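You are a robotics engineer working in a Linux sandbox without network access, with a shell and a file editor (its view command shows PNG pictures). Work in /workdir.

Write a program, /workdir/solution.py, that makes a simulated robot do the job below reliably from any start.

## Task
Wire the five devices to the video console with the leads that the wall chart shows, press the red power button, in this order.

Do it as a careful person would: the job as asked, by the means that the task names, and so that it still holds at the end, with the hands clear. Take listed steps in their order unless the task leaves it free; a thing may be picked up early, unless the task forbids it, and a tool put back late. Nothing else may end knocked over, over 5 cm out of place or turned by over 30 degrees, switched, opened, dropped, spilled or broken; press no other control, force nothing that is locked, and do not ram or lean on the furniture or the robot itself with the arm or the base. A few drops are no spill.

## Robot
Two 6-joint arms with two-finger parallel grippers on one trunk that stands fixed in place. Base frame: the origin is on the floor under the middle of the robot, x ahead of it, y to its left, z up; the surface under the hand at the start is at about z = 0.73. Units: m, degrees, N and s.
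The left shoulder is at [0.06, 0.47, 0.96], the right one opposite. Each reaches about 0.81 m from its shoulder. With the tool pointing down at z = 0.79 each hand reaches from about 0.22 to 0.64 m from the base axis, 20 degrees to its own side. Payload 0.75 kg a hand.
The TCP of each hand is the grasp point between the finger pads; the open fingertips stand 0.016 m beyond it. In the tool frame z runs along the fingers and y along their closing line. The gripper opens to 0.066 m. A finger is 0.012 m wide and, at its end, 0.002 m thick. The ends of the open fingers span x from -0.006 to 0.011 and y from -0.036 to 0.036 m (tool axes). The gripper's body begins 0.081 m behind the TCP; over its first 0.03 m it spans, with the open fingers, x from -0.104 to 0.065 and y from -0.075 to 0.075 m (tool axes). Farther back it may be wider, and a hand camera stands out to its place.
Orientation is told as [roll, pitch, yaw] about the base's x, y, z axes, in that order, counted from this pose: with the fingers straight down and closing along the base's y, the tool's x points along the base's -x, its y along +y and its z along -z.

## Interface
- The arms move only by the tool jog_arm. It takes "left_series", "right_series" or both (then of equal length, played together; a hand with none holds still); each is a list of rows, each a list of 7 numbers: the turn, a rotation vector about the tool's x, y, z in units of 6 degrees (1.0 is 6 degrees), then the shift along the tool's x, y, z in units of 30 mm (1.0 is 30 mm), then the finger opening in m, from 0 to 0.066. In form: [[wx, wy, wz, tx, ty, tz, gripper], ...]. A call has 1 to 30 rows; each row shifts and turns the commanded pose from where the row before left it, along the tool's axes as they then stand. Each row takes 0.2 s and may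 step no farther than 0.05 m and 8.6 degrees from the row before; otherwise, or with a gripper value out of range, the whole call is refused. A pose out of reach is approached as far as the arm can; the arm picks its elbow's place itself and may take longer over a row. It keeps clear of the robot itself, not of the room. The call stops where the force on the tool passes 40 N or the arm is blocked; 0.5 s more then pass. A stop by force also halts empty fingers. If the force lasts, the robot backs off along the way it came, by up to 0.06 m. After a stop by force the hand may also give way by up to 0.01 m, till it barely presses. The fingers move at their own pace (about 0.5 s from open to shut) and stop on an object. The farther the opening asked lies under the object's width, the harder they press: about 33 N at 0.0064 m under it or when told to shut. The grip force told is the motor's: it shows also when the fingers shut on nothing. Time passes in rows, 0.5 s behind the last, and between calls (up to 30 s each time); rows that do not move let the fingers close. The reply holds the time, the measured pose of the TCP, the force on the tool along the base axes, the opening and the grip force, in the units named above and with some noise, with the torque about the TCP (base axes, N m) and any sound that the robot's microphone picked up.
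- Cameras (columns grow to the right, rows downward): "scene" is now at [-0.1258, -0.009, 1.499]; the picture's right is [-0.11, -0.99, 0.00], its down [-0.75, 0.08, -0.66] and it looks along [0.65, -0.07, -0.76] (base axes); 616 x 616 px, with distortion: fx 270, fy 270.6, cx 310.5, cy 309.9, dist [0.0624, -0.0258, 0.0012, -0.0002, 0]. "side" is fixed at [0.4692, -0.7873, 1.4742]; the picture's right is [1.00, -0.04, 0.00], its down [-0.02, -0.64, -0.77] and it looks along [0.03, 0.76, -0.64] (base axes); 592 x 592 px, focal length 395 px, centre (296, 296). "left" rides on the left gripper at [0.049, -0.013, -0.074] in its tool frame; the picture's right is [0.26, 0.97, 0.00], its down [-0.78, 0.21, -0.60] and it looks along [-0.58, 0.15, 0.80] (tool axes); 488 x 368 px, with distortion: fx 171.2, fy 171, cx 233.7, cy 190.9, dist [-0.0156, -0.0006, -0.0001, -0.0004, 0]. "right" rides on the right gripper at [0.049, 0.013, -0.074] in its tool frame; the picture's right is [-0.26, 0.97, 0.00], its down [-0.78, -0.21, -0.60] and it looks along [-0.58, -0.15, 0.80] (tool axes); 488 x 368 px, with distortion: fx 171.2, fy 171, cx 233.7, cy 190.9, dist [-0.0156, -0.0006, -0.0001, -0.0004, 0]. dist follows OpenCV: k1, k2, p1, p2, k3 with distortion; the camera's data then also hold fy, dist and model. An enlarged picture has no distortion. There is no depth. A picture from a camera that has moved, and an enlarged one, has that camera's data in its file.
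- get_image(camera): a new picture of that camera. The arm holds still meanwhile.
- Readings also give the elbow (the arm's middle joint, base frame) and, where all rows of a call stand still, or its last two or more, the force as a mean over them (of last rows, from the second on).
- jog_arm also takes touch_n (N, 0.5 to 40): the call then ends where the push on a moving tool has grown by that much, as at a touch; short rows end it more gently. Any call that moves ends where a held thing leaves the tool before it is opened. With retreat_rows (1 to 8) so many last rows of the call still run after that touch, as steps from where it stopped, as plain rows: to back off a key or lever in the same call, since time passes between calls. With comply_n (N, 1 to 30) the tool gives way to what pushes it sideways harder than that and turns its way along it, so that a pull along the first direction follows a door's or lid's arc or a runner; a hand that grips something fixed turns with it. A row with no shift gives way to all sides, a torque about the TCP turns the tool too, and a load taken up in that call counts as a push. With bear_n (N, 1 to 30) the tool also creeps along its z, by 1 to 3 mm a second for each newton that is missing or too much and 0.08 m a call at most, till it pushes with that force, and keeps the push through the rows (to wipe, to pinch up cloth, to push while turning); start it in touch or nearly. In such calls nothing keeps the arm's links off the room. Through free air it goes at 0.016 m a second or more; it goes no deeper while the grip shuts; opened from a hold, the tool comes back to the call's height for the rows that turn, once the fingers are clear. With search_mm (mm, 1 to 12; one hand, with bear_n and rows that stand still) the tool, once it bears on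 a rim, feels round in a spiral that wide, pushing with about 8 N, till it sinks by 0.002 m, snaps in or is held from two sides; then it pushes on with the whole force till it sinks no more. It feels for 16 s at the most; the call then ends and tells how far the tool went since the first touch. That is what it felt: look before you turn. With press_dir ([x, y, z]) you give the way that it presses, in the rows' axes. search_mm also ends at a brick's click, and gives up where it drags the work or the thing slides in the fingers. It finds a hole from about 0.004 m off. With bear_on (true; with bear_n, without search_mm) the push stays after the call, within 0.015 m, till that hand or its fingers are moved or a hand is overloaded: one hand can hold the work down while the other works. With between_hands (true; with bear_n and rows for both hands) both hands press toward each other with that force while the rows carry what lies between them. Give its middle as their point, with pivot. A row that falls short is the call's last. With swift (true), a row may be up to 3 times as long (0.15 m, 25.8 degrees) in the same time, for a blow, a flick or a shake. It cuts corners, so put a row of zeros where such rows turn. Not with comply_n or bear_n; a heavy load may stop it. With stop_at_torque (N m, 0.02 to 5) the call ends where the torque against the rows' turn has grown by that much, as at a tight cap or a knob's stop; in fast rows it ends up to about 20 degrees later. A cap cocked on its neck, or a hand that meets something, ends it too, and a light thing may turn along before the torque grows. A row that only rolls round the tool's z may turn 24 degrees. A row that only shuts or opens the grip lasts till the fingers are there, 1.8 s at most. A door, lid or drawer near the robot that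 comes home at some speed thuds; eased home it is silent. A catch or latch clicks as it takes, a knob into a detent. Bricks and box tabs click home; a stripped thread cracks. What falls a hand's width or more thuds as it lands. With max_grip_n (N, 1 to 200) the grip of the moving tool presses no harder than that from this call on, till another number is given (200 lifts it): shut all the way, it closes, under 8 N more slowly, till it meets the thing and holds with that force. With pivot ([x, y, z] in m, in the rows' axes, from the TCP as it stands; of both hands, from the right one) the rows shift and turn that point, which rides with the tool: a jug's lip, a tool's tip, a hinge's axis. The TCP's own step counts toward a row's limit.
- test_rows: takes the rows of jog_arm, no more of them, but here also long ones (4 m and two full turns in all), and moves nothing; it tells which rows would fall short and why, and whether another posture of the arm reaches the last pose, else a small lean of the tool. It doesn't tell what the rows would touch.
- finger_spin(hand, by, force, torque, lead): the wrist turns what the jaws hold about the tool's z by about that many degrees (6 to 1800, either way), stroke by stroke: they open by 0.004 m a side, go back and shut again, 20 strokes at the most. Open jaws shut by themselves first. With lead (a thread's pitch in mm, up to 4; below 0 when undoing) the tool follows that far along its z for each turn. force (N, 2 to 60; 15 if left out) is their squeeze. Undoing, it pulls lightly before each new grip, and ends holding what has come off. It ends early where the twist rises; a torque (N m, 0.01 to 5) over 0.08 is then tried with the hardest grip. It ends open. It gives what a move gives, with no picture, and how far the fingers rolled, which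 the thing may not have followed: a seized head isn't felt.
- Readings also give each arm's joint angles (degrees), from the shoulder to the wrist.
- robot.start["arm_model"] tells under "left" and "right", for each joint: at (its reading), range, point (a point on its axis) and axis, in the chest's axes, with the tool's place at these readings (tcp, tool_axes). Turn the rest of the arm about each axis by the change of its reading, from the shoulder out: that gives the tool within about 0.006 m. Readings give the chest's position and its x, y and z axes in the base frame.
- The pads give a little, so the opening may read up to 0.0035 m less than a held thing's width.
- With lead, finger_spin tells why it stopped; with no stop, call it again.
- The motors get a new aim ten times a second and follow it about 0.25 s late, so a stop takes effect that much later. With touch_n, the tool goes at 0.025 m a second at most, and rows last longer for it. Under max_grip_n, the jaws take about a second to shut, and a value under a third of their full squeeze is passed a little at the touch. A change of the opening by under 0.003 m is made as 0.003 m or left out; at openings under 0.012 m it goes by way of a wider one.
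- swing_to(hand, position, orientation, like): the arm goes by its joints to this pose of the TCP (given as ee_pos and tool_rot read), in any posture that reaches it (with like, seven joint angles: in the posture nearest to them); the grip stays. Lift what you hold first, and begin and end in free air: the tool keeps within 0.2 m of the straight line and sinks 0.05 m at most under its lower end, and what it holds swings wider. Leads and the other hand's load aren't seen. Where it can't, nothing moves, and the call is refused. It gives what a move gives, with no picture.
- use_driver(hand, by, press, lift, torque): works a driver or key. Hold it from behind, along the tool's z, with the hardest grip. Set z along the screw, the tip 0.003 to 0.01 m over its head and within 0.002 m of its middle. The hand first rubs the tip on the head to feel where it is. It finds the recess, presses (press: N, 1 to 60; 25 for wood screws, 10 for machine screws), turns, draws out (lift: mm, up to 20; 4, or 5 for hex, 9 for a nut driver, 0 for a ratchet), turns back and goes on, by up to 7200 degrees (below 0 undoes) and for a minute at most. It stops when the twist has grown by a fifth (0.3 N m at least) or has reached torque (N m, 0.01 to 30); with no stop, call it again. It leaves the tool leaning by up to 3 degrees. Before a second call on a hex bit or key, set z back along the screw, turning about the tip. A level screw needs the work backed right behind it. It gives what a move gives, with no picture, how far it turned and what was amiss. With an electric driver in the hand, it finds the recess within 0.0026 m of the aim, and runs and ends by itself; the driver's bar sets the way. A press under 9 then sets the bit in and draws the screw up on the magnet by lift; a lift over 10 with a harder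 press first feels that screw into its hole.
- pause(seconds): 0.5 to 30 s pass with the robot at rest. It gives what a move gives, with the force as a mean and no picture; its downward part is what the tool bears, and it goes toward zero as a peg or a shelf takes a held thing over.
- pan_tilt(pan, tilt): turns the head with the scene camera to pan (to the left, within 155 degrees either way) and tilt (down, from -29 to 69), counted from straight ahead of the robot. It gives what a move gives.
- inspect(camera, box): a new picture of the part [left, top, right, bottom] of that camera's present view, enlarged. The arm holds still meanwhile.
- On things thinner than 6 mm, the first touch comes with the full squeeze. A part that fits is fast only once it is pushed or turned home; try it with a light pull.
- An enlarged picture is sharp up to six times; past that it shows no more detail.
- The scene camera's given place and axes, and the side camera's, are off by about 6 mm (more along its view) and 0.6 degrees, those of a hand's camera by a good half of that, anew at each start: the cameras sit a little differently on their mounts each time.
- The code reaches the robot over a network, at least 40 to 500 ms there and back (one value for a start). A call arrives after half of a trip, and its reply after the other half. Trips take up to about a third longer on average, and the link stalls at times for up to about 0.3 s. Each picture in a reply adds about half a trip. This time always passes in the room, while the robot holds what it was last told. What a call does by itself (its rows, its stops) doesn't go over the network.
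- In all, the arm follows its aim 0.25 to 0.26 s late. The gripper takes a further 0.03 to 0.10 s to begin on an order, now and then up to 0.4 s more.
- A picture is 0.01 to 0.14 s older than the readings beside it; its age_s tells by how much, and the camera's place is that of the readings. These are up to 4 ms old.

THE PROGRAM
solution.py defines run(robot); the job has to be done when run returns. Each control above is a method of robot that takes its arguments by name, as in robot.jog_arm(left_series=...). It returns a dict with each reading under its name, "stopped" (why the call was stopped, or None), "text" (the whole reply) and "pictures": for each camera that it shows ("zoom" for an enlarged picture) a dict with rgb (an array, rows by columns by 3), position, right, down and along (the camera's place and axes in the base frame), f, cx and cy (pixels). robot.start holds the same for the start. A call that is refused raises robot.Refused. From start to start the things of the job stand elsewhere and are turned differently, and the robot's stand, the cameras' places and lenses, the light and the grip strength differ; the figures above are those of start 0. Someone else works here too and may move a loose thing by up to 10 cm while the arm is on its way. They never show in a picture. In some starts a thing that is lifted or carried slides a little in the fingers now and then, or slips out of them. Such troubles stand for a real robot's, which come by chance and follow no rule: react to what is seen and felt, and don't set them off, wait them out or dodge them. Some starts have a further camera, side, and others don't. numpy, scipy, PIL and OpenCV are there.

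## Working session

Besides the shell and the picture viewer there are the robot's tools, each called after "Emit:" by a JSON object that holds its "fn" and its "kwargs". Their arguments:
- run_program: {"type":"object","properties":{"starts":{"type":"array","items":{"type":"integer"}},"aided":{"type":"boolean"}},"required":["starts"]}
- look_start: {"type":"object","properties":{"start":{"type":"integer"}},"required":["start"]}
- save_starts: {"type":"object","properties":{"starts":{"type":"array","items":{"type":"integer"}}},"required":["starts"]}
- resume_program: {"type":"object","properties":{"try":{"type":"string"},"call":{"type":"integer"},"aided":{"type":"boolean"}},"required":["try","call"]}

Start 0 reads:
time: 0.0
left_ee_pos: [0.2804, 0.0726, 1.0764]
left_tool_rot: [1.1, 0.6, -0.2]
left_force: [0.0, -0.8, -0.8]
left_ft_torque: [0.04, -0.01, -0.04]
left_grip_width: 0.0659
left_grip_force: 0.0
left_joint angles: [61.0, 21.3, 0.0, 57.5, 0.0, 102.4, 60.7]
left_elbow: [0.1401, 0.3259, 1.2179]
right_ee_pos: [0.3602, -0.2112, 1.0482]
right_tool_rot: [-0.8, 0.9, 0.1]
right_force: [0.6, -0.3, 0.0]
right_ft_torque: [0.01, -0.01, 0.04]
right_grip_width: 0.0659
right_grip_force: 0.0
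right_joint angles: [40.7, 8.0, 0.0, 82.3, 0.0, 91.0, 40.5]
right_elbow: [0.1359, -0.4039, 1.2488]
chest position: [-0.0001, 0.0, 0.9599]
chest axes: [[1.0, 0.0, 0.0], [0.0, 1.0, 0.0], [0.0, 0.0, 1.0]]
head pan, tilt: [-6.3, 49.1]
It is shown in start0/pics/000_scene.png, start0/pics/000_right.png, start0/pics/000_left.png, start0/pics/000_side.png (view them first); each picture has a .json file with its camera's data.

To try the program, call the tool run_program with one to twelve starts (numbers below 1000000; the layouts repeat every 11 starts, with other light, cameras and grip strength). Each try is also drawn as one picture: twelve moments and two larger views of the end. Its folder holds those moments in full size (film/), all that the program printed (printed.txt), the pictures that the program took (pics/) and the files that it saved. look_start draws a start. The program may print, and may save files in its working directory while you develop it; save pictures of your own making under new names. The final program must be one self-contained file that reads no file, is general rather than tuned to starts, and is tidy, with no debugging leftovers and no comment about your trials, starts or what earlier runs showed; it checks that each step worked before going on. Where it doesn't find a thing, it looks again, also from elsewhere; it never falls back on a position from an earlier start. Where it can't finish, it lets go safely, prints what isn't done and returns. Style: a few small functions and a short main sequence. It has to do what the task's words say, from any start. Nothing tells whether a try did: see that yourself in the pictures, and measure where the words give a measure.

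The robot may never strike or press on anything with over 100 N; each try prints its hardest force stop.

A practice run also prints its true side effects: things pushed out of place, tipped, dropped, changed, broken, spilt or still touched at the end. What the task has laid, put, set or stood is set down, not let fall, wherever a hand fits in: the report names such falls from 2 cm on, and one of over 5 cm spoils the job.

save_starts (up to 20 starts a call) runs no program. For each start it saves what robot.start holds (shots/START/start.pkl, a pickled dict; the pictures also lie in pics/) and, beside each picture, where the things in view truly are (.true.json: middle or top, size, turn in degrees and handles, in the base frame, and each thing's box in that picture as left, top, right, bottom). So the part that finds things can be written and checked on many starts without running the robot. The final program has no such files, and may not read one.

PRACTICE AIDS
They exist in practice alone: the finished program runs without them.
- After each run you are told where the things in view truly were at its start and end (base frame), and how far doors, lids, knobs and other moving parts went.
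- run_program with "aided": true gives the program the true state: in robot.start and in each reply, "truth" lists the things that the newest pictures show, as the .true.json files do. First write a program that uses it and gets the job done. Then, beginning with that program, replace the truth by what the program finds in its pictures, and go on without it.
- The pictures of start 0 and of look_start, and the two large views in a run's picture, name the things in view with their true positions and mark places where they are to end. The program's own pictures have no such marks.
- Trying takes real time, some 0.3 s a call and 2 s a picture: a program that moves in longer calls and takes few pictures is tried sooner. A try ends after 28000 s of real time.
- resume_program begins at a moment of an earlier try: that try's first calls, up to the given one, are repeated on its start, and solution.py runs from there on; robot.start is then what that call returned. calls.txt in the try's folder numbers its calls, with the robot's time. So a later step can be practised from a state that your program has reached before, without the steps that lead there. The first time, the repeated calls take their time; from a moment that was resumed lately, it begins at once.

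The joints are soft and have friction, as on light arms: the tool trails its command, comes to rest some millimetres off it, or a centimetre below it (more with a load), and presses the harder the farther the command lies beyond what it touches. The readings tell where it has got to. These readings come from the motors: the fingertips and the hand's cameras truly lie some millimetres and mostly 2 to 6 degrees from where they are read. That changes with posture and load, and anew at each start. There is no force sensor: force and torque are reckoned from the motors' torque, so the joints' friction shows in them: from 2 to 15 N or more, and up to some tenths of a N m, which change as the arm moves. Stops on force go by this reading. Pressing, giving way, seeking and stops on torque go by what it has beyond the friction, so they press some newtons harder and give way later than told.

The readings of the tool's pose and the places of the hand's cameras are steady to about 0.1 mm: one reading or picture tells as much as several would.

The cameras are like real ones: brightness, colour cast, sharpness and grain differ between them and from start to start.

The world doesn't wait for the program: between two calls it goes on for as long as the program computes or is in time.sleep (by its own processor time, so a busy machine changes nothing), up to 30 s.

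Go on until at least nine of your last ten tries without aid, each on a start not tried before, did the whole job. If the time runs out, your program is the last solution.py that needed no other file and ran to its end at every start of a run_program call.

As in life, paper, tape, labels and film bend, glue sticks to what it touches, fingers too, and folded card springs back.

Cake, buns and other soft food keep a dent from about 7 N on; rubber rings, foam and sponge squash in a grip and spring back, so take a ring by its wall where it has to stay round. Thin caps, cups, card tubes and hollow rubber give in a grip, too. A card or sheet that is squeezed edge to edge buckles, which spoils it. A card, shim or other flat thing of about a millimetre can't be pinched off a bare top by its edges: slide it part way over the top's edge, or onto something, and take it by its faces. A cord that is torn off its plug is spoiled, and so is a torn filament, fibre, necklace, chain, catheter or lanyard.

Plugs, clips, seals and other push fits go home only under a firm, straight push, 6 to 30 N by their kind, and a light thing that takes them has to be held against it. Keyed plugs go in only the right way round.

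```bash
cd /workdir; ls -laR . | head -50; nproc; free -g; python3 -c "import cv2, scipy, numpy; print(cv2.__version__, scipy.__version__, numpy.__version__)"; pip list 2>/dev/null | head -80
```

```text
.:
total 16
drwxr-xr-x  4 agent agent 4096 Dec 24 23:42 .
drwxr-xr-x 22 root  root  4096 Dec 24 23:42 ..
drwxr-xr-x  2 agent agent 4096 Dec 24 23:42 pics
drwxr-xr-x  3 agent agent 4096 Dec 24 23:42 start0

./pics:
total 8
drwxr-xr-x 2 agent agent 4096 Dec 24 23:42 .
drwxr-xr-x 4 agent agent 4096 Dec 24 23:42 ..

./start0:
total 12
drwxr-xr-x 3 agent agent 4096 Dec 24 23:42 .
drwxr-xr-x 4 agent agent 4096 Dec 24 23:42 ..
drwxr-xr-x 2 agent agent 4096 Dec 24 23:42 pics

./start0/pics:
total 1540
drwxr-xr-x 2 agent agent   4096 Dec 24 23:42 .
drwxr-xr-x 3 agent agent   4096 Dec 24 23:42 ..
-rw-r--r-- 1 agent agent    277 Jan  1  1970 000_left.json
-rw-r--r-- 1 agent agent 266492 Jan  1  1970 000_left.png
-rw-r--r-- 1 agent agent    278 Jan  1  1970 000_right.json
-rw-r--r-- 1 agent agent 259924 Jan  1  1970 000_right.png
-rw-r--r-- 1 agent agent    278 Jan  1  1970 000_scene.json
-rw-r--r-- 1 agent agent 515211 Jan  1  1970 000_scene.png
-rw-r--r-- 1 agent agent    196 Jan  1  1970 000_side.json
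-rw-r--r-- 1 agent agent 501094 Jan  1  1970 000_side.png
2
               total        used        free      shared  buff/cache   available
Mem:               3           0           3           0           0           3
Swap:              0           0           0
4.12.0 1.16.1 2.3.5
```

View /workdir/start0/pics/000_scene.png

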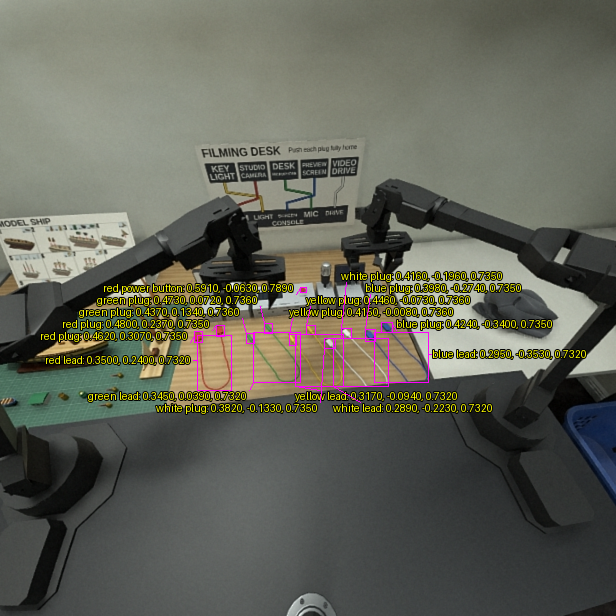

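View /workdir/start0/pics/000_side.png

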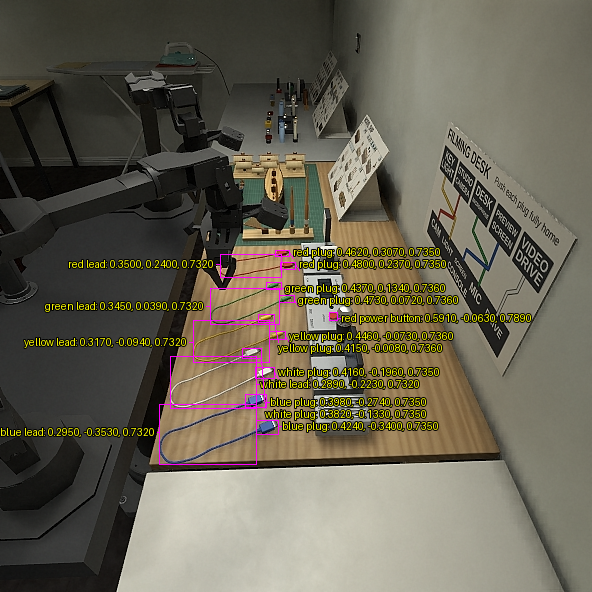

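View /workdir/start0/pics/000_left.png

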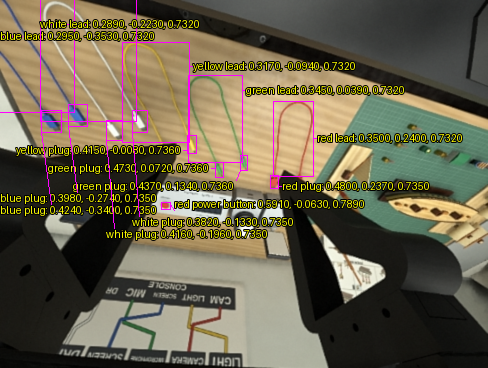

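View /workdir/start0/pics/000_right.png

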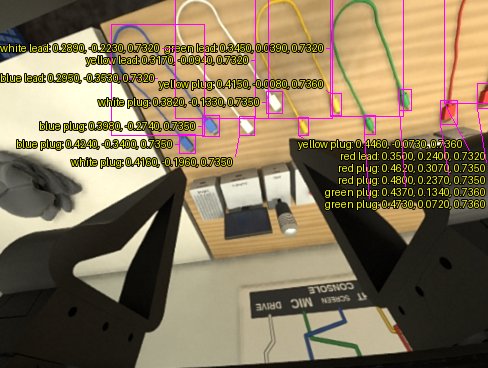

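Emit:
{"fn": "save_starts", "kwargs": {"starts": [0,1,2,3,4,5,6,7,8,9,10]}}

```text
shots/0: start.pkl, pics/000_scene.true.json, pics/000_right.true.json, pics/000_left.true.json, pics/000_side.true.json
shots/1: start.pkl, pics/000_scene.true.json, pics/000_right.true.json, pics/000_left.true.json, pics/000_side.true.json
shots/2: start.pkl, pics/000_scene.true.json, pics/000_right.true.json, pics/000_left.true.json, pics/000_side.true.json
shots/3: start.pkl, pics/000_scene.true.json, pics/000_right.true.json, pics/000_left.true.json, pics/000_side.true.json
shots/4: start.pkl, pics/000_scene.true.json, pics/000_right.true.json, pics/000_left.true.json, pics/000_side.true.json
shots/5: start.pkl, pics/000_scene.true.json, pics/000_right.true.json, pics/000_left.true.json, pics/000_side.true.json
shots/6: start.pkl, pics/000_scene.true.json, pics/000_right.true.json, pics/000_left.true.json, pics/000_side.true.json
shots/7: start.pkl, pics/000_scene.true.json, pics/000_right.true.json, pics/000_left.true.json, pics/000_side.true.json
shots/8: start.pkl, pics/000_scene.true.json, pics/000_right.true.json, pics/000_left.true.json, pics/000_side.true.json
shots/9: start.pkl, pics/000_scene.true.json, pics/000_right.true.json, pics/000_left.true.json, pics/000_side.true.json
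shots/10: start.pkl, pics/000_scene.true.json, pics/000_right.true.json, pics/000_left.true.json, pics/000_side.true.json
```

```bash
cd /workdir; cat start0/pics/*.json; ls -R shots | head -40
```

```text
{"position": [0.2325, 0.0589, 1.1505], "right": [-0.251, 0.9677, 0.0206], "down": [0.7833, 0.1906, 0.5917], "along": [0.5687, 0.1646, -0.8059], "f": 171.2, "cx": 233.7, "cy": 190.9, "fy": 171.0, "dist": [-0.0156, -0.0006, -0.0001, -0.0004, 0], "model": "radial", "age_s": 0.04}{"position": [0.313, -0.1977, 1.1223], "right": [0.2547, 0.9668, -0.018], "down": [0.7861, -0.1963, 0.5861], "along": [0.5632, -0.1635, -0.81], "f": 171.2, "cx": 233.7, "cy": 190.9, "fy": 171.0, "dist": [-0.0156, -0.0006, -0.0001, -0.0004, 0], "model": "radial", "age_s": 0.016}{"position": [-0.1258, -0.009, 1.499], "right": [-0.1101, -0.9939, 0.0], "down": [-0.7509, 0.0832, -0.6552], "along": [0.6512, -0.0721, -0.7555], "f": 270.0, "cx": 310.5, "cy": 309.9, "fy": 270.6, "dist": [0.0624, -0.0258, 0.0012, -0.0002, 0], "model": "radial", "age_s": 0.021}{"position": [0.4692, -0.7873, 1.4742], "right": [0.9993, -0.037, 0.0], "down": [-0.0238, -0.6435, -0.765], "along": [0.0283, 0.7645, -0.644], "f": 394.7, "cx": 296.0, "cy": 296.0, "age_s": 0.042}shots:
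0
1
10
2
3
4
5
6
7
8
9

shots/0:
pics
start.pkl

shots/0/pics:
000_left.json
000_left.png
000_left.true.json
000_right.json
000_right.png
000_right.true.json
000_scene.json
000_scene.png
000_scene.true.json
000_side.json
000_side.png
000_side.true.json

shots/1:
pics
start.pkl

shots/1/pics:
000_left.json
000_left.png
000_left.true.json
000_right.json
```

```bash
cd /workdir; cat shots/0/pics/000_scene.true.json; echo; python3 -c "
import pickle
s=pickle.load(open('shots/0/start.pkl','rb'))
for k,v in s.items():
    if k=='pictures':
        for c,p in v.items(): print(c,{a:(b.shape if a=='rgb' else b) for a,b in p.items()})
    else: print(k,':',v)
"
```

```text
{"time_s": 0.0, "things": [{"name": "yellow lead", "centre": [0.317, -0.094, 0.732], "corners": [[0.239, -0.098, 0.732], [0.257, -0.148, 0.732], [0.426, -0.082, 0.736], [0.395, -0.017, 0.736]], "top_z": 0.736, "box": [295, 334, 343, 386]}, {"name": "yellow plug", "centre": [0.415, -0.008, 0.736], "size": [0.012, 0.012, 0.048], "yaw": -64.0, "tilt": 90, "foot_top_z": [0.73, 0.742], "box": [289, 334, 296, 345]}, {"name": "yellow plug", "centre": [0.446, -0.073, 0.736], "size": [0.012, 0.012, 0.048], "yaw": -64.0, "tilt": 90, "foot_top_z": [0.73, 0.742], "box": [306, 325, 315, 334]}, {"name": "red lead", "centre": [0.35, 0.24, 0.732], "corners": [[0.272, 0.246, 0.732], [0.283, 0.194, 0.732], [0.459, 0.231, 0.735], [0.441, 0.301, 0.735]], "top_z": 0.735, "box": [197, 335, 231, 390]}, {"name": "red plug", "centre": [0.462, 0.307, 0.735], "size": [0.02, 0.011, 0.047], "yaw": -75.0, "tilt": 90, "foot_top_z": [0.73, 0.741], "box": [194, 331, 202, 342]}, {"name": "red plug", "centre": [0.48, 0.237, 0.735], "size": [0.02, 0.011, 0.047], "yaw": -75.0, "tilt": 90, "foot_top_z": [0.73, 0.741], "box": [216, 325, 224, 336]},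 {"name": "green lead", "centre": [0.345, 0.039, 0.732], "corners": [[0.264, 0.024, 0.732], [0.285, -0.021, 0.732], [0.453, 0.06, 0.736], [0.416, 0.122, 0.736]], "top_z": 0.736, "box": [253, 332, 300, 382]}, {"name": "green plug", "centre": [0.437, 0.134, 0.736], "size": [0.012, 0.012, 0.052], "yaw": -59.0, "tilt": 90, "foot_top_z": [0.73, 0.742], "box": [246, 333, 254, 343]}, {"name": "green plug", "centre": [0.473, 0.072, 0.736], "size": [0.012, 0.012, 0.052], "yaw": -59.0, "tilt": 90, "foot_top_z": [0.73, 0.742], "box": [264, 323, 272, 333]}, {"name": "blue lead", "centre": [0.295, -0.353, 0.732], "corners": [[0.212, -0.355, 0.732], [0.235, -0.407, 0.732], [0.404, -0.348, 0.735], [0.378, -0.282, 0.735]], "top_z": 0.735, "box": [374, 332, 428, 382]}, {"name": "blue plug", "centre": [0.398, -0.274, 0.735], "size": [0.02, 0.011, 0.047], "yaw": -68.0, "tilt": 90, "foot_top_z": [0.73, 0.741], "box": [365, 329, 375, 341]}, {"name": "blue plug", "centre": [0.424, -0.34, 0.735], "size": [0.02, 0.011, 0.047], "yaw": -68.0, "tilt": 90, "foot_top_z": [0.73, 0.741], "box": [381, 322, 392, 332]}, {"name": "white lead", "centre": [0.289, -0.223, 0.732], "corners": [[0.208, -0.235, 0.732], [0.227, -0.28, 0.732], [0.398, -0.206, 0.735], [0.363, -0.143, 0.735]], "top_z": 0.735, "box": [333, 338, 388, 386]}, {"name": "white plug", "centre": [0.382, -0.133, 0.735], "size": [0.016, 0.01, 0.047], "yaw": -62.0, "tilt": 90, "foot_top_z": [0.73, 0.74], "box": [324, 338, 335, 348]}, {"name": "white plug", "centre": [0.416, -0.196, 0.735], "size": [0.016, 0.01, 0.047], "yaw": -62.0, "tilt": 90, "foot_top_z": [0.73, 0.74], "box": [341, 328, 351, 338]}, {"name": "red power button", "centre": [0.591, -0.063, 0.789], "moves": "slides", "axis": [0.0, 0.0, -1.0], "now": -0.0, "shut_open": [0.0, 0.003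], "box": [300, 287, 306, 292]}]}
stopped : None
text : time: 0.0
left_ee_pos: [0.2804, 0.0726, 1.0764]
left_tool_rot: [1.1, 0.6, -0.2]
left_force: [0.0, -0.8, -0.8]
left_ft_torque: [0.04, -0.01, -0.04]
left_grip_width: 0.0659
left_grip_force: 0.0
left_joint angles: [61.0, 21.3, 0.0, 57.5, 0.0, 102.4, 60.7]
left_elbow: [0.1401, 0.3259, 1.2179]
right_ee_pos: [0.3602, -0.2112, 1.0482]
right_tool_rot: [-0.8, 0.9, 0.1]
right_force: [0.6, -0.3, 0.0]
right_ft_torque: [0.01, -0.01, 0.04]
right_grip_width: 0.0659
right_grip_force: 0.0
right_joint angles: [40.7, 8.0, 0.0, 82.3, 0.0, 91.0, 40.5]
right_elbow: [0.1359, -0.4039, 1.2488]
chest position: [-0.0001, 0.0, 0.9599]
chest axes: [[1.0, 0.0, 0.0], [0.0, 1.0, 0.0], [0.0, 0.0, 1.0]]
head pan, tilt: [-6.3, 49.1]
time : 0.0
left_ee_pos : [0.2804, 0.0726, 1.0764]
left_tool_rot : [1.1, 0.6, -0.2]
left_force : [0.0, -0.8, -0.8]
left_ft_torque : [0.04, -0.01, -0.04]
left_grip_width : 0.0659
left_grip_force : 0.0
left_joint angles : [61.0, 21.3, 0.0, 57.5, 0.0, 102.4, 60.7]
left_elbow : [0.1401, 0.3259, 1.2179]
right_ee_pos : [0.3602, -0.2112, 1.0482]
right_tool_rot : [-0.8, 0.9, 0.1]
right_force : [0.6, -0.3, 0.0]
right_ft_torque : [0.01, -0.01, 0.04]
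right_grip_width : 0.0659
right_grip_force : 0.0
right_joint angles : [40.7, 8.0, 0.0, 82.3, 0.0, 91.0, 40.5]
right_elbow : [0.1359, -0.4039, 1.2488]
chest position : [-0.0001, 0.0, 0.9599]
chest axes : [[1.0, 0.0, 0.0], [0.0, 1.0, 0.0], [0.0, 0.0, 1.0]]
head pan, tilt : [-6.3, 49.1]
scene {'position': array([-0.1258, -0.009 ,  1.499 ]), 'right': array([-0.1101, -0.9939,  0.    ]), 'down': array([-0.7509,  0.0832, -0.6552]), 'along': array([ 0.6512, -0.0721, -0.7555]), 'f': 270.0, 'cx': 310.5, 'cy': 309.9, 'fy': 270.6, 'dist': array([ 0.0624, -0.0258,  0.0012, -0.0002,  0.    ]), 'model': 'radial', 'age_s': 0.021, 'rgb': (616, 616, 3)}
right {'position': array([ 0.313 , -0.1977,  1.1223]), 'right': array([ 0.2547,  0.9668, -0.018 ]), 'down': array([ 0.7861, -0.1963,  0.5861]), 'along': array([ 0.5632, -0.1635, -0.81  ]), 'f': 171.2, 'cx': 233.7, 'cy': 190.9, 'fy': 171.0, 'dist': array([-0.0156, -0.0006, -0.0001, -0.0004,  0.    ]), 'model': 'radial', 'age_s': 0.016, 'rgb': (368, 488, 3)}
left {'position': array([0.2325, 0.0589, 1.1505]), 'right': array([-0.251 ,  0.9677,  0.0206]), 'down': array([0.7833, 0.1906, 0.5917]), 'along': array([ 0.5687,  0.1646, -0.8059]), 'f': 171.2, 'cx': 233.7, 'cy': 190.9, 'fy': 171.0, 'dist': array([-0.0156, -0.0006, -0.0001, -0.0004,  0.    ]), 'model': 'radial', 'age_s': 0.04, 'rgb': (368, 488, 3)}
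side {'position': array([ 0.4692, -0.7873,  1.4742]), 'right': array([ 0.9993, -0.037 ,  0.    ]), 'down': array([-0.0238, -0.6435, -0.765 ]), 'along': array([ 0.0283,  0.7645, -0.644 ]), 'f': 394.7, 'cx': 296.0, 'cy': 296.0, 'age_s': 0.042, 'rgb': (592, 592, 3)}
arm_model : {'left': {'at': [60.97, 21.3, 0.0, 57.51, 0.02, 102.44, 60.74], 'range': [[-175.0, 175.0], [-104.0, 70.0], [0.0, 0.0], [2.0, 178.0], [-175.0, 175.0], [-105.0, 126.0], [-175.0, 175.0]], 'point': [[0.06, 0.47, -0.0481], [0.06, 0.47, 0.0], [0.06, 0.47, 0.0], [0.1398, 0.3262, 0.2579], [0.235, 0.1546, 0.2967], [0.2826, 0.0689, 0.3161], [0.2814, 0.0708, 0.2114]], 'axis': [[0.0, 0.0, -1.0], [0.8744, 0.4852, 0.0], [0.0, 0.0, 0.0], [0.8744, 0.4852, 0.0], [-0.476, 0.8578, -0.194], [0.8744, 0.4851, -0.0004], [0.011, -0.0189, 0.9998]], 'slides': [False, False, False, False, False, False, False], 'tcp': [0.2805, 0.0726, 0.1164], 'tool_axes': [[-0.9999, 0.0033, 0.0102], [0.0035, 0.9998, 0.0189], [-0.0102, 0.0189, -0.9998]]}, 'right': {'at': [40.74, 7.98, 0.0, 82.27, 0.04, 91.01, 40.54], 'range': [[-175.0, 175.0], [-104.0, 70.0], [0.0, 0.0], [2.0, 178.0], [-175.0, 175.0], [-105.0, 126.0], [-175.0, 175.0]], 'point': [[0.06, -0.47, -0.048], [0.06, -0.47, 0.0], [0.06, -0.47, 0.0], [0.1362, -0.4043, 0.2888], [0.2878, -0.2738, 0.288], [0.3635, -0.2085, 0.2875], [0.3618, -0.21, 0.1828]], 'axis': [[0.0, 0.0, 1.0], [-0.6526, 0.7577, 0.0], [0.0, 0.0, 0.0], [-0.6526, 0.7577, 0.0], [0.7577, 0.6526, -0.0043], [-0.6526, 0.7577, 0.0007], [-0.0171, -0.0137, -0.9998]], 'slides': [False, False, False, False, False, False, False], 'tcp': [0.3602, -0.2113, 0.0878], 'tool_axes': [[-0.9999, -0.0025, 0.0163], [-0.0027, 0.9999, -0.0137], [-0.0163, -0.0137, -0.9998]]}}
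```

```bash
cd /workdir; mkdir -p tmp; python3 -c "
import cv2,numpy as np
ims=[]
for s in range(11):
    im=cv2.imread(f'shots/{s}/pics/000_scene.png')
    print(im.shape)
    im=im[100:430,120:500]
    ims.append(cv2.resize(im,None,fx=1.6,fy=1.6,interpolation=cv2.INTER_CUBIC))
ims.append(ims[0]*0)
cv2.imwrite('tmp/a.png',np.vstack([np.hstack(ims[i*3:i*3+3]) for i in range(2)]))
cv2.imwrite('tmp/b.png',np.vstack([np.hstack(ims[i*3:i*3+3]) for i in range(2,4)]))
"
```

```text
(616, 616, 3)
(616, 616, 3)
(616, 616, 3)
(616, 616, 3)
(616, 616, 3)
(616, 616, 3)
(616, 616, 3)
(616, 616, 3)
(616, 616, 3)
(616, 616, 3)
(616, 616, 3)
```

View /workdir/tmp/a.png

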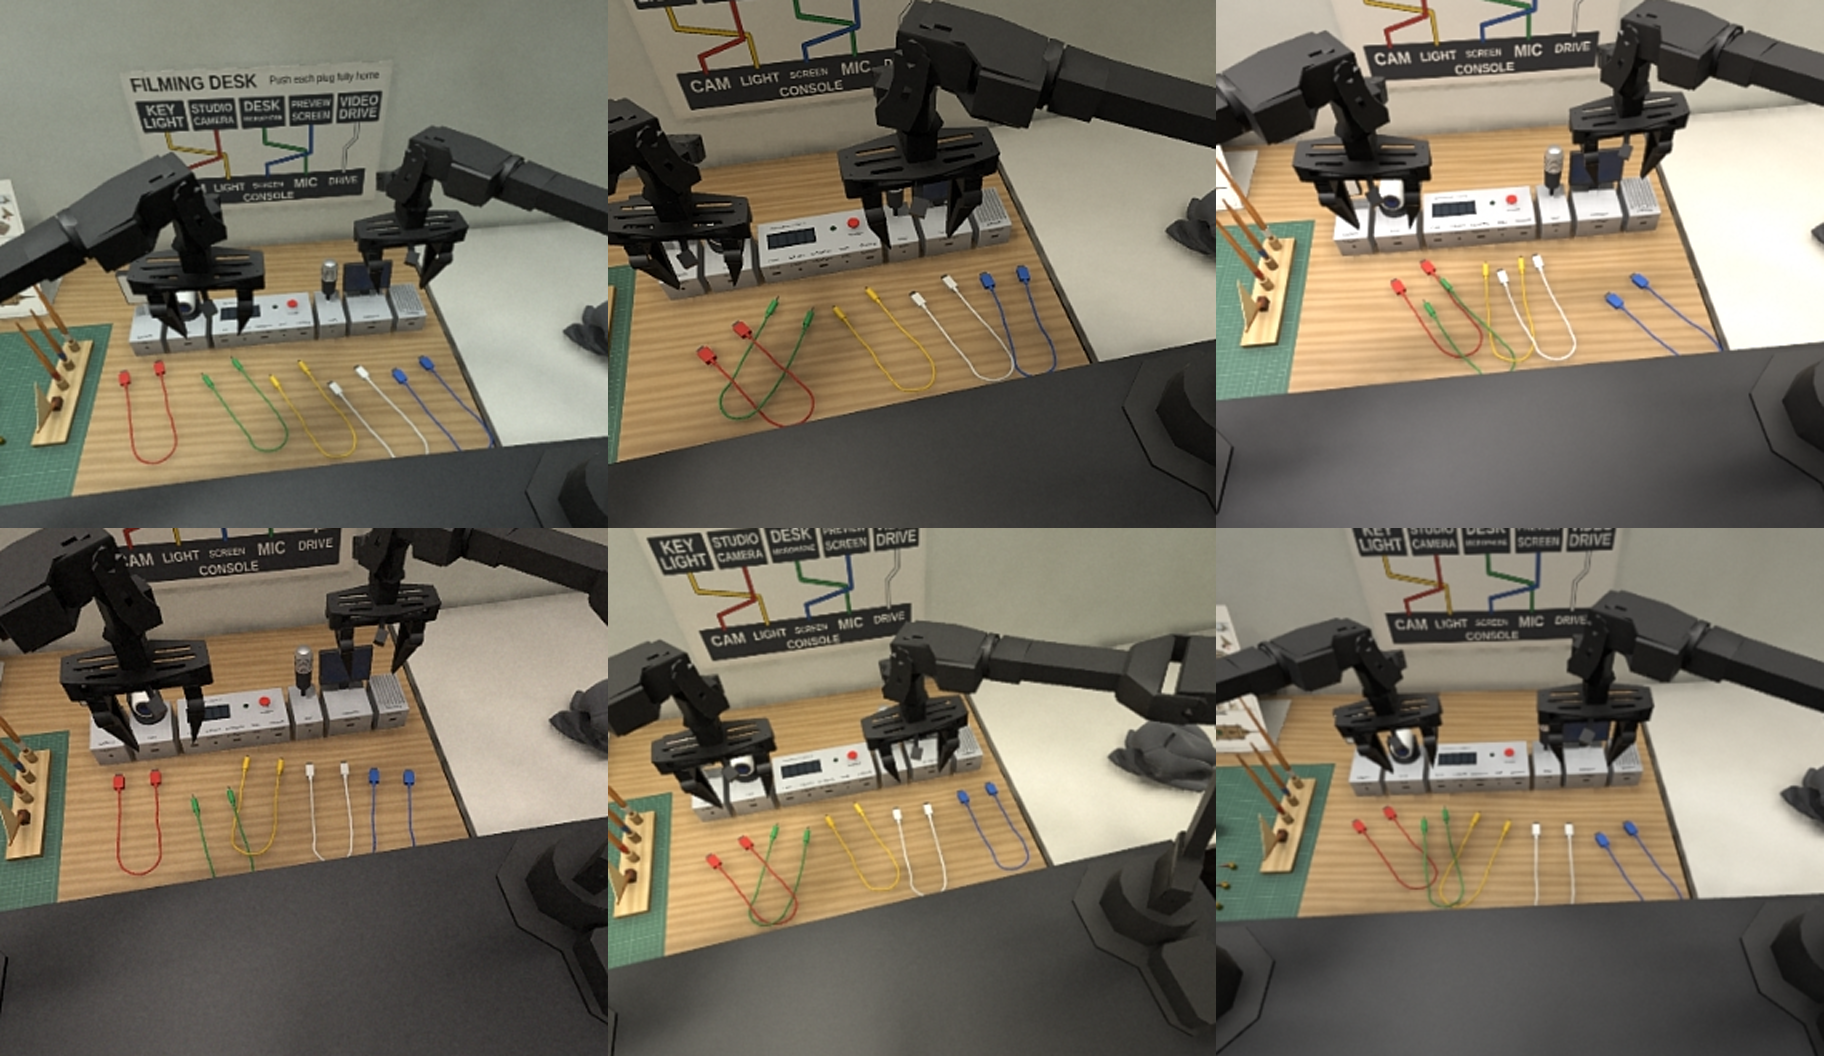

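View /workdir/tmp/b.png

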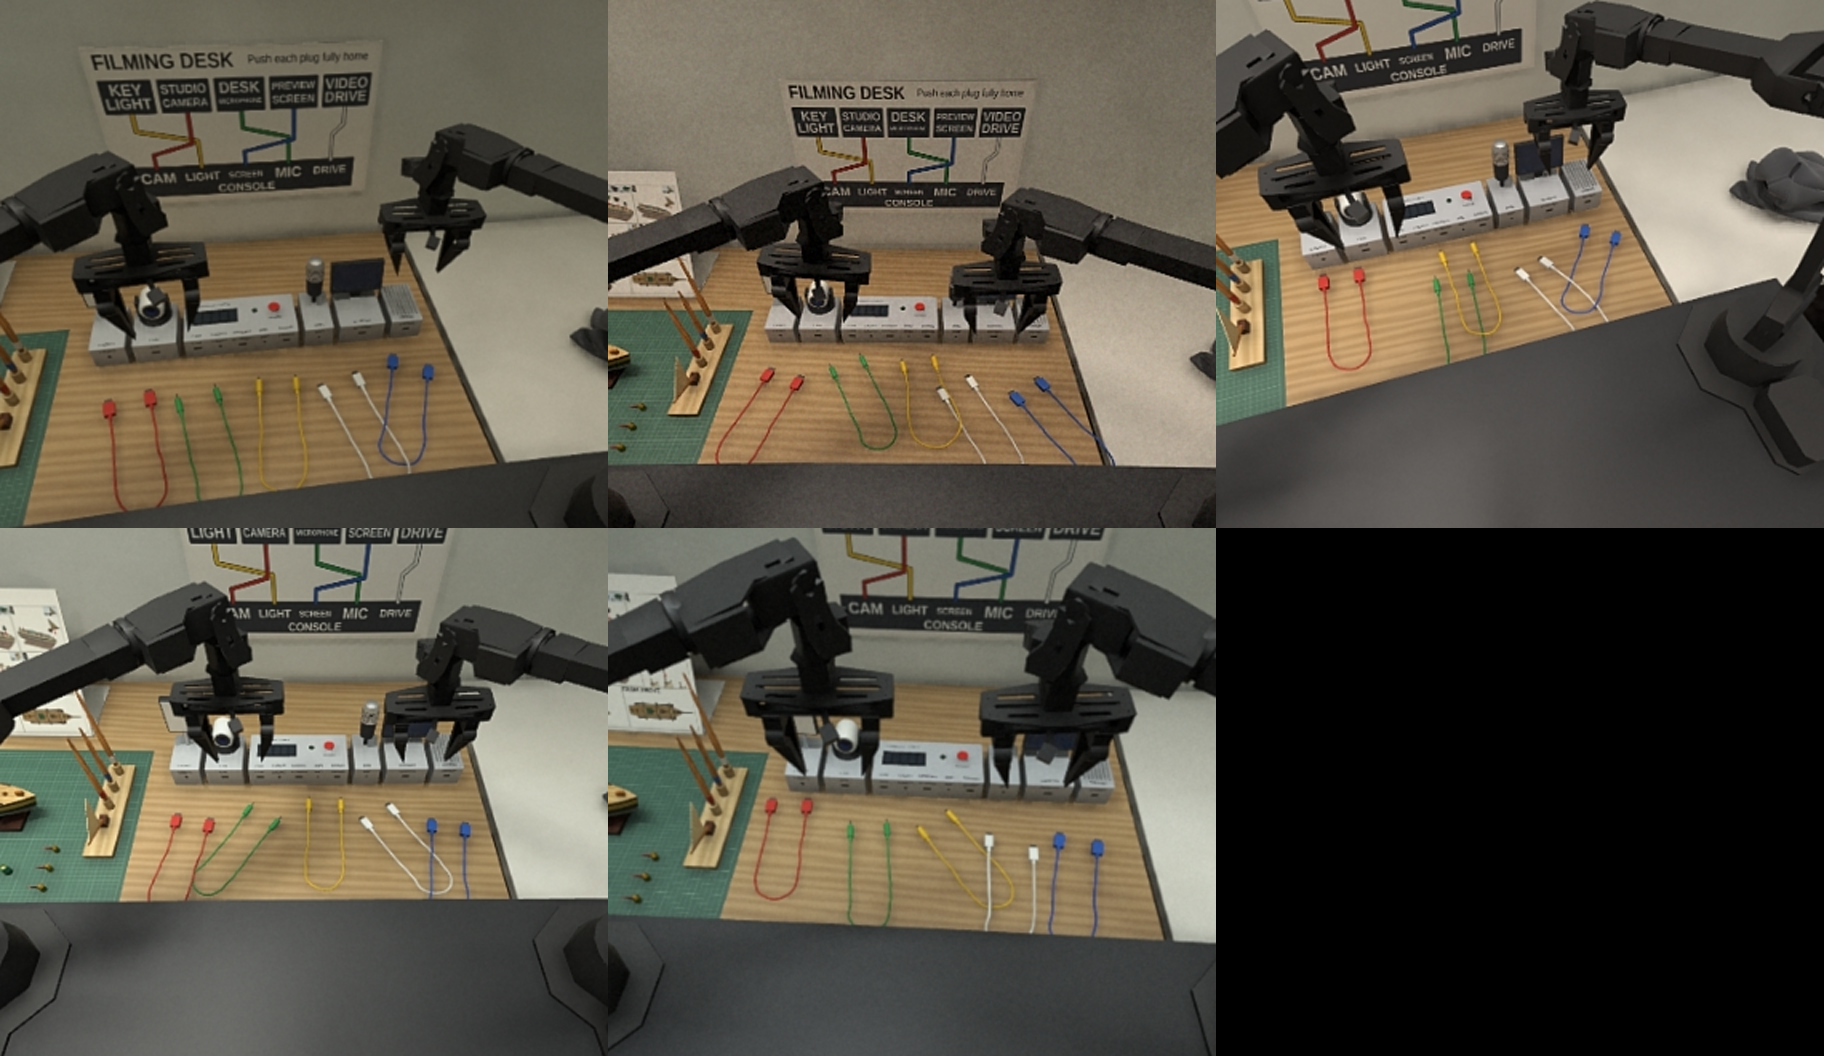

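```bash
cd /workdir; python3 -c "
import json,pickle,glob
for s in range(11):
    T={}
    for f in glob.glob(f'shots/{s}/pics/*.true.json'):
        for t in json.load(open(f))['things']:
            T[(t['name'],tuple(t['centre']))]=t
    st=pickle.load(open(f'shots/{s}/start.pkl','rb'))
    print('start',s,st['left_ee_pos'],st['right_ee_pos'],st['head pan, tilt'],list(st['pictures']), st['pictures']['scene']['position'], st['chest position'])
    for k in sorted(T,key=lambda k:-k[1][1]):
        t=T[k]
        if 'lead' in k[0]: continue
        print('   ',k[0],t['centre'],t.get('size'),t.get('yaw'))
"
```

```text
start 0 [0.2804, 0.0726, 1.0764] [0.3602, -0.2112, 1.0482] [-6.3, 49.1] ['scene', 'right', 'left', 'side'] [-0.1258 -0.009   1.499 ] [-0.0001, 0.0, 0.9599]
    red plug [0.462, 0.307, 0.735] [0.02, 0.011, 0.047] -75.0
    red plug [0.48, 0.237, 0.735] [0.02, 0.011, 0.047] -75.0
    green plug [0.437, 0.134, 0.736] [0.012, 0.012, 0.052] -59.0
    green plug [0.473, 0.072, 0.736] [0.012, 0.012, 0.052] -59.0
    yellow plug [0.415, -0.008, 0.736] [0.012, 0.012, 0.048] -64.0
    red power button [0.591, -0.063, 0.789] None None
    yellow plug [0.446, -0.073, 0.736] [0.012, 0.012, 0.048] -64.0
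    white plug [0.382, -0.133, 0.735] [0.016, 0.01, 0.047] -62.0
    white plug [0.416, -0.196, 0.735] [0.016, 0.01, 0.047] -62.0
    blue plug [0.398, -0.274, 0.735] [0.02, 0.011, 0.047] -68.0
    blue plug [0.424, -0.34, 0.735] [0.02, 0.011, 0.047] -68.0
start 1 [0.3236, 0.1423, 0.9963] [0.2626, -0.1211, 1.0798] [-13.1, 56.7] ['scene', 'right', 'left', 'side'] [-0.1354 -0.0166  1.4886] [-0.0, -0.0, 0.9601]
    red plug [0.385, 0.228, 0.736] [0.02, 0.011, 0.047] -56.0
    red plug [0.425, 0.167, 0.736] [0.02, 0.011, 0.047] -56.0
    green plug [0.466, 0.112, 0.736] [0.012, 0.012, 0.052] -120.0
    green plug [0.426, 0.05, 0.736] [0.012, 0.012, 0.052] -115.0
    yellow plug [0.422, -0.006, 0.736] [0.012, 0.012, 0.048] -66.0
    red power button [0.591, -0.063, 0.789] None None
    yellow plug [0.452, -0.072, 0.736] [0.012, 0.012, 0.048] -66.0
    white plug [0.421, -0.153, 0.735] [0.016, 0.01, 0.047] -68.0
    white plug [0.447, -0.22, 0.735] [0.016, 0.01, 0.047] -70.0
    blue plug [0.435, -0.29, 0.735] [0.02, 0.011, 0.047] -83.0
    blue plug [0.436, -0.362, 0.735] [0.02, 0.011, 0.047] -95.0
start 2 [0.3289, 0.1301, 1.022] [0.4025, -0.2146, 1.002] [-6.4, 59.7] ['scene', 'right', 'left', 'side'] [-0.1375 -0.0077  1.4848] [-0.0, -0.0001, 0.96]
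    red plug [0.431, 0.177, 0.735] [0.02, 0.011, 0.047] -62.0
    red plug [0.473, 0.119, 0.735] [0.02, 0.011, 0.047] -58.0
    green plug [0.374, 0.117, 0.736] [0.012, 0.012, 0.052] -63.0
    green plug [0.426, 0.085, 0.739] [0.012, 0.012, 0.052] -56.0
    yellow plug [0.453, 0.004, 0.736] [0.012, 0.012, 0.048] -92.0
    white plug [0.432, -0.029, 0.735] [0.016, 0.01, 0.047] -78.0
    red power button [0.591, -0.063, 0.789] None None
    yellow plug [0.459, -0.069, 0.736] [0.012, 0.012, 0.048] -92.0
    white plug [0.463, -0.103, 0.735] [0.016, 0.01, 0.047] -80.0
    blue plug [0.352, -0.239, 0.735] [0.02, 0.011, 0.047] -55.0
    blue plug [0.393, -0.298, 0.735] [0.02, 0.011, 0.047] -55.0
start 3 [0.2771, 0.0843, 1.0501] [0.4151, -0.2233, 1.0001] [-10.5, 63.2] ['scene', 'right', 'left', 'side'] [-0.1425 -0.012   1.4808] [-0.0, -0.0, 0.9602]
    red plug [0.47, 0.255, 0.735] [0.02, 0.011, 0.047] -90.0
    red plug [0.47, 0.183, 0.735] [0.02, 0.011, 0.047] -90.0
    green plug [0.393, 0.108, 0.736] [0.012, 0.012, 0.052] -83.0
    green plug [0.401, 0.036, 0.737] [0.012, 0.012, 0.052] -83.0
    yellow plug [0.476, -0.004, 0.736] [0.012, 0.012, 0.048] -106.0
    red power button [0.591, -0.063, 0.789] None None
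    yellow plug [0.459, -0.074, 0.736] [0.012, 0.012, 0.048] -106.0
    white plug [0.436, -0.133, 0.735] [0.016, 0.01, 0.047] -97.0
    white plug [0.427, -0.204, 0.735] [0.016, 0.01, 0.047] -97.0
    blue plug [0.399, -0.261, 0.735] [0.02, 0.011, 0.047] -104.0
    blue plug [0.382, -0.331, 0.735] [0.02, 0.011, 0.047] -104.0
start 4 [0.3309, 0.1241, 1.0056] [0.321, -0.146, 0.9994] [-14.3, 58.9] ['scene', 'right', 'left', 'side'] [-0.1383 -0.0175  1.4859] [-0.0001, 0.0, 0.96]
    red plug [0.411, 0.269, 0.735] [0.02, 0.011, 0.047] -60.0
    red plug [0.441, 0.202, 0.736] [0.02, 0.011, 0.047] -60.0
    green plug [0.458, 0.141, 0.736] [0.012, 0.012, 0.052] -109.0
    green plug [0.43, 0.074, 0.736] [0.012, 0.012, 0.052] -105.0
    yellow plug [0.453, 0.019, 0.736] [0.012, 0.012, 0.048] -74.0
    yellow plug [0.474, -0.05, 0.736] [0.012, 0.012, 0.048] -74.0
    red power button [0.591, -0.063, 0.789] None None
    white plug [0.436, -0.132, 0.735] [0.016, 0.01, 0.047] -93.0
    white plug [0.432, -0.204, 0.735] [0.016, 0.01, 0.047] -93.0
    blue plug [0.447, -0.293, 0.735] [0.02, 0.011, 0.047] -85.0
    blue plug [0.454, -0.365, 0.735] [0.02, 0.011, 0.047] -85.0
start 5 [0.3842, 0.1623, 0.9784] [0.3295, -0.127, 1.0253] [-2.3, 59.0] ['scene', 'right', 'left', 'side'] [-0.1363 -0.0029  1.4857] [0.0, 0.0001, 0.96]
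    red plug [0.434, 0.322, 0.735] [0.02, 0.011, 0.047] -53.0
    red plug [0.468, 0.26, 0.735] [0.02, 0.011, 0.047] -56.0
    green plug [0.433, 0.182, 0.736] [0.012, 0.012, 0.052] -85.0
    green plug [0.459, 0.136, 0.736] [0.012, 0.012, 0.052] -81.0
    yellow plug [0.444, 0.069, 0.736] [0.012, 0.012, 0.048] -113.0
    yellow plug [0.417, 0.001, 0.736] [0.012, 0.012, 0.048] -112.0
    red power button [0.591, -0.013, 0.789] None None
    white plug [0.405, -0.064, 0.735] [0.016, 0.01, 0.047] -93.0
    white plug [0.401, -0.136, 0.735] [0.016, 0.01, 0.047] -93.0
    blue plug [0.371, -0.205, 0.735] [0.02, 0.011, 0.047] -68.0
    blue plug [0.398, -0.271, 0.735] [0.02, 0.011, 0.047] -68.0
start 6 [0.3379, 0.103, 1.0302] [0.4497, -0.2897, 0.9984] [-8.3, 48.2] ['scene', 'right', 'left', 'side'] [-0.1253 -0.0119  1.5002] [-0.0002, 0.0001, 0.9601]
    red plug [0.417, 0.256, 0.735] [0.02, 0.011, 0.047] -79.0
    red plug [0.431, 0.185, 0.735] [0.02, 0.011, 0.047] -79.0
    green plug [0.411, 0.132, 0.736] [0.012, 0.012, 0.052] -78.0
    green plug [0.426, 0.062, 0.736] [0.012, 0.012, 0.052] -78.0
    yellow plug [0.431, -0.017, 0.736] [0.012, 0.012, 0.048] -93.0
    red power button [0.591, -0.063, 0.789] None None
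    yellow plug [0.428, -0.089, 0.736] [0.012, 0.012, 0.048] -93.0
    white plug [0.402, -0.14, 0.735] [0.016, 0.01, 0.047] -73.0
    white plug [0.422, -0.211, 0.735] [0.016, 0.01, 0.047] -78.0
    blue plug [0.457, -0.287, 0.735] [0.02, 0.011, 0.047] -108.0
    blue plug [0.423, -0.35, 0.735] [0.02, 0.011, 0.047] -111.0
start 7 [0.3254, 0.1384, 1.0389] [0.3276, -0.1315, 1.0102] [0.2, 48.2] ['scene', 'right', 'left', 'side'] [-1.2450e-01  4.0000e-04  1.5003e+00] [-0.0001, 0.0001, 0.96]
    red plug [0.425, 0.326, 0.735] [0.02, 0.011, 0.047] -107.0
    red plug [0.404, 0.257, 0.735] [0.02, 0.011, 0.047] -107.0
    green plug [0.435, 0.181, 0.736] [0.012, 0.012, 0.052] -64.0
    green plug [0.467, 0.116, 0.736] [0.012, 0.012, 0.052] -64.0
    yellow plug [0.449, 0.023, 0.736] [0.012, 0.012, 0.048] -78.0
    red power button [0.591, -0.013, 0.789] None None
    yellow plug [0.464, -0.047, 0.736] [0.012, 0.012, 0.048] -78.0
    white plug [0.376, -0.063, 0.735] [0.016, 0.01, 0.047] -64.0
    white plug [0.408, -0.128, 0.735] [0.016, 0.01, 0.047] -64.0
    blue plug [0.366, -0.22, 0.735] [0.02, 0.011, 0.047] -58.0
    blue plug [0.404, -0.281, 0.735] [0.02, 0.011, 0.047] -58.0
start 8 [0.2808, 0.069, 1.0649] [0.4137, -0.269, 0.9798] [-16.3, 62.2] ['scene', 'right', 'left', 'side'] [-0.1428 -0.0187  1.4819] [-0.0, -0.0001, 0.9599]
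    red plug [0.48, 0.224, 0.735] [0.02, 0.011, 0.047] -91.0
    red plug [0.479, 0.152, 0.735] [0.02, 0.011, 0.047] -91.0
    green plug [0.411, 0.0, 0.736] [0.012, 0.012, 0.052] -94.0
    yellow plug [0.476, -0.028, 0.736] [0.012, 0.012, 0.048] -86.0
    green plug [0.406, -0.072, 0.736] [0.012, 0.012, 0.052] -94.0
    yellow plug [0.481, -0.1, 0.736] [0.012, 0.012, 0.048] -86.0
    red power button [0.591, -0.113, 0.789] None None
    white plug [0.385, -0.182, 0.735] [0.016, 0.01, 0.047] -66.0
    white plug [0.4, -0.241, 0.736] [0.016, 0.01, 0.047] -59.0
    blue plug [0.459, -0.351, 0.735] [0.02, 0.011, 0.047] -118.0
    blue plug [0.42, -0.41, 0.735] [0.02, 0.011, 0.047] -126.0
start 9 [0.3402, 0.0952, 1.0192] [0.3658, -0.2003, 0.9887] [-0.3, 59.2] ['scene', 'right', 'left', 'side'] [-1.3640e-01 -3.0000e-04  1.4855e+00] [-0.0, -0.0002, 0.9601]
    red plug [0.416, 0.276, 0.735] [0.02, 0.011, 0.047] -95.0
    red plug [0.403, 0.204, 0.735] [0.02, 0.011, 0.047] -98.0
    green plug [0.448, 0.121, 0.736] [0.012, 0.012, 0.052] -118.0
    green plug [0.408, 0.06, 0.736] [0.012, 0.012, 0.052] -125.0
    yellow plug [0.461, -0.015, 0.736] [0.012, 0.012, 0.048] -92.0
    red power button [0.591, -0.063, 0.789] None None
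    yellow plug [0.458, -0.087, 0.736] [0.012, 0.012, 0.048] -92.0
    white plug [0.407, -0.142, 0.735] [0.016, 0.01, 0.047] -58.0
    white plug [0.445, -0.203, 0.735] [0.016, 0.01, 0.047] -59.0
    blue plug [0.399, -0.282, 0.736] [0.02, 0.011, 0.047] -98.0
    blue plug [0.388, -0.352, 0.735] [0.02, 0.011, 0.047] -102.0
start 10 [0.265, 0.1182, 1.087] [0.2631, -0.1204, 1.0793] [3.3, 57.7] ['scene', 'right', 'left', 'side'] [-0.1348  0.0042  1.4874] [-0.0001, -0.0001, 0.9599]
    red plug [0.479, 0.322, 0.735] [0.02, 0.011, 0.047] -88.0
    red plug [0.482, 0.25, 0.735] [0.02, 0.011, 0.047] -88.0
    green plug [0.426, 0.154, 0.736] [0.012, 0.012, 0.052] -83.0
    green plug [0.435, 0.083, 0.736] [0.012, 0.012, 0.052] -83.0
    yellow plug [0.427, 0.011, 0.736] [0.012, 0.012, 0.048] -55.0
    yellow plug [0.472, -0.046, 0.736] [0.012, 0.012, 0.048] -52.0
    red power button [0.591, -0.063, 0.789] None None
    white plug [0.413, -0.118, 0.736] [0.016, 0.01, 0.047] -93.0
    white plug [0.388, -0.201, 0.735] [0.016, 0.01, 0.047] -93.0
    blue plug [0.422, -0.254, 0.735] [0.02, 0.011, 0.047] -101.0
    blue plug [0.408, -0.324, 0.735] [0.02, 0.011, 0.047] -101.0
```

```bash
cd /workdir; mkdir -p dev; cat > dev/base0.py <<'EOF'
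import numpy as np, cv2, pickle, time
from scipy.spatial.transform import Rotation as Rot
R0 = np.diag([-1.0, 1.0, -1.0])
def rpy2R(rpy): return Rot.from_euler('xyz', rpy, degrees=True).as_matrix() @ R0
def R2rpy(R): return Rot.from_matrix(R @ R0).as_euler('xyz', degrees=True)
class Arm:
    def __init__(s, robot, side):
        s.robot, s.side = robot, side
        s.update(robot.start); s.cp, s.cR = s.p.copy(), s.R.copy(); s.g = 0.066
    def update(s, r):
        s.r = r
        s.p = np.array(r[s.side + '_ee_pos']); s.R = rpy2R(r[s.side + '_tool_rot'])
        s.f = np.array(r[s.side + '_force'])
    def rows(s, p, R, g, step=0.03, turn=6, n=None):
        rv = Rot.from_matrix(s.cR.T @ R).as_rotvec()
        n = n or max(1, int(np.ceil(np.linalg.norm(p - s.cp) / step)), int(np.ceil(np.degrees(np.linalg.norm(rv)) / turn)))
        out, Rc = [], s.cR
        for i in range(n):
            out.append(list(np.degrees(rv) / n / 6) + list(Rc.T @ (p - s.cp) / n / 0.03) + [g])
            Rc = Rc @ Rot.from_rotvec(rv / n).as_matrix()
        return [[float(v) for v in r] for r in out]
    def move(s, p, R=None, g=None, step=0.03, n=None, **kw):
        p = np.array(p, float); R = s.cR if R is None else R; g = s.g if g is None else g
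        r = s.robot.jog_arm(**{s.side + '_series': s.rows(p, R, g, step, n=n)}, **kw)
        s.cp, s.cR, s.g = p, R, g
        s.update(r)
        print(s.side, 'cmd', p.round(4), R2rpy(R).round(1), 'got', s.p, R2rpy(s.R).round(1), 'F', s.f, 't', r['time'], r['stopped'], list(r['pictures']))
        return r
EOF
cat dev/base0.py > solution.py; cat >> solution.py <<'EOF'
def run(robot):
    L, R = Arm(robot, 'left'), Arm(robot, 'right')
    r = L.move([0.30, 0.40, 1.0], rpy2R([0,0,0])); print(r['text'])
    R.move([0.30, -0.42, 1.0], rpy2R([0,0,0]))
    r = robot.pan_tilt(pan=0, tilt=45); print(r['text'], list(r['pictures']))
    r = robot.get_image(camera='scene'); print(r['text'])
    for box in ([200,150,420,370],[210,280,310,380],[290,280,390,380],[340,280,440,380]):
        r = robot.inspect(camera='scene', box=box); print(r['text'], {k:(v.shape if k=='rgb' else v) for k,v in r['pictures']['zoom'].items()})
    for y in (0.22, 0.1, 0.0):
        L.move([0.50, y, 0.80], rpy2R([0,0,0]))
        robot.get_image(camera='left')
        r = robot.inspect(camera='left', box=[130,120,330,270]); print(r['text'], {k:(v.shape if k=='rgb' else v) for k,v in r['pictures']['zoom'].items()})
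    L.move([0.30, 0.40, 1.0], rpy2R([0,0,0]))
    for y in (-0.28, -0.18, -0.08):
        R.move([0.50, y, 0.80], rpy2R([0,0,0]))
        robot.get_image(camera='right')
        r = robot.inspect(camera='right', box=[130,120,330,270])
EOF
```

```text
(no output)
```

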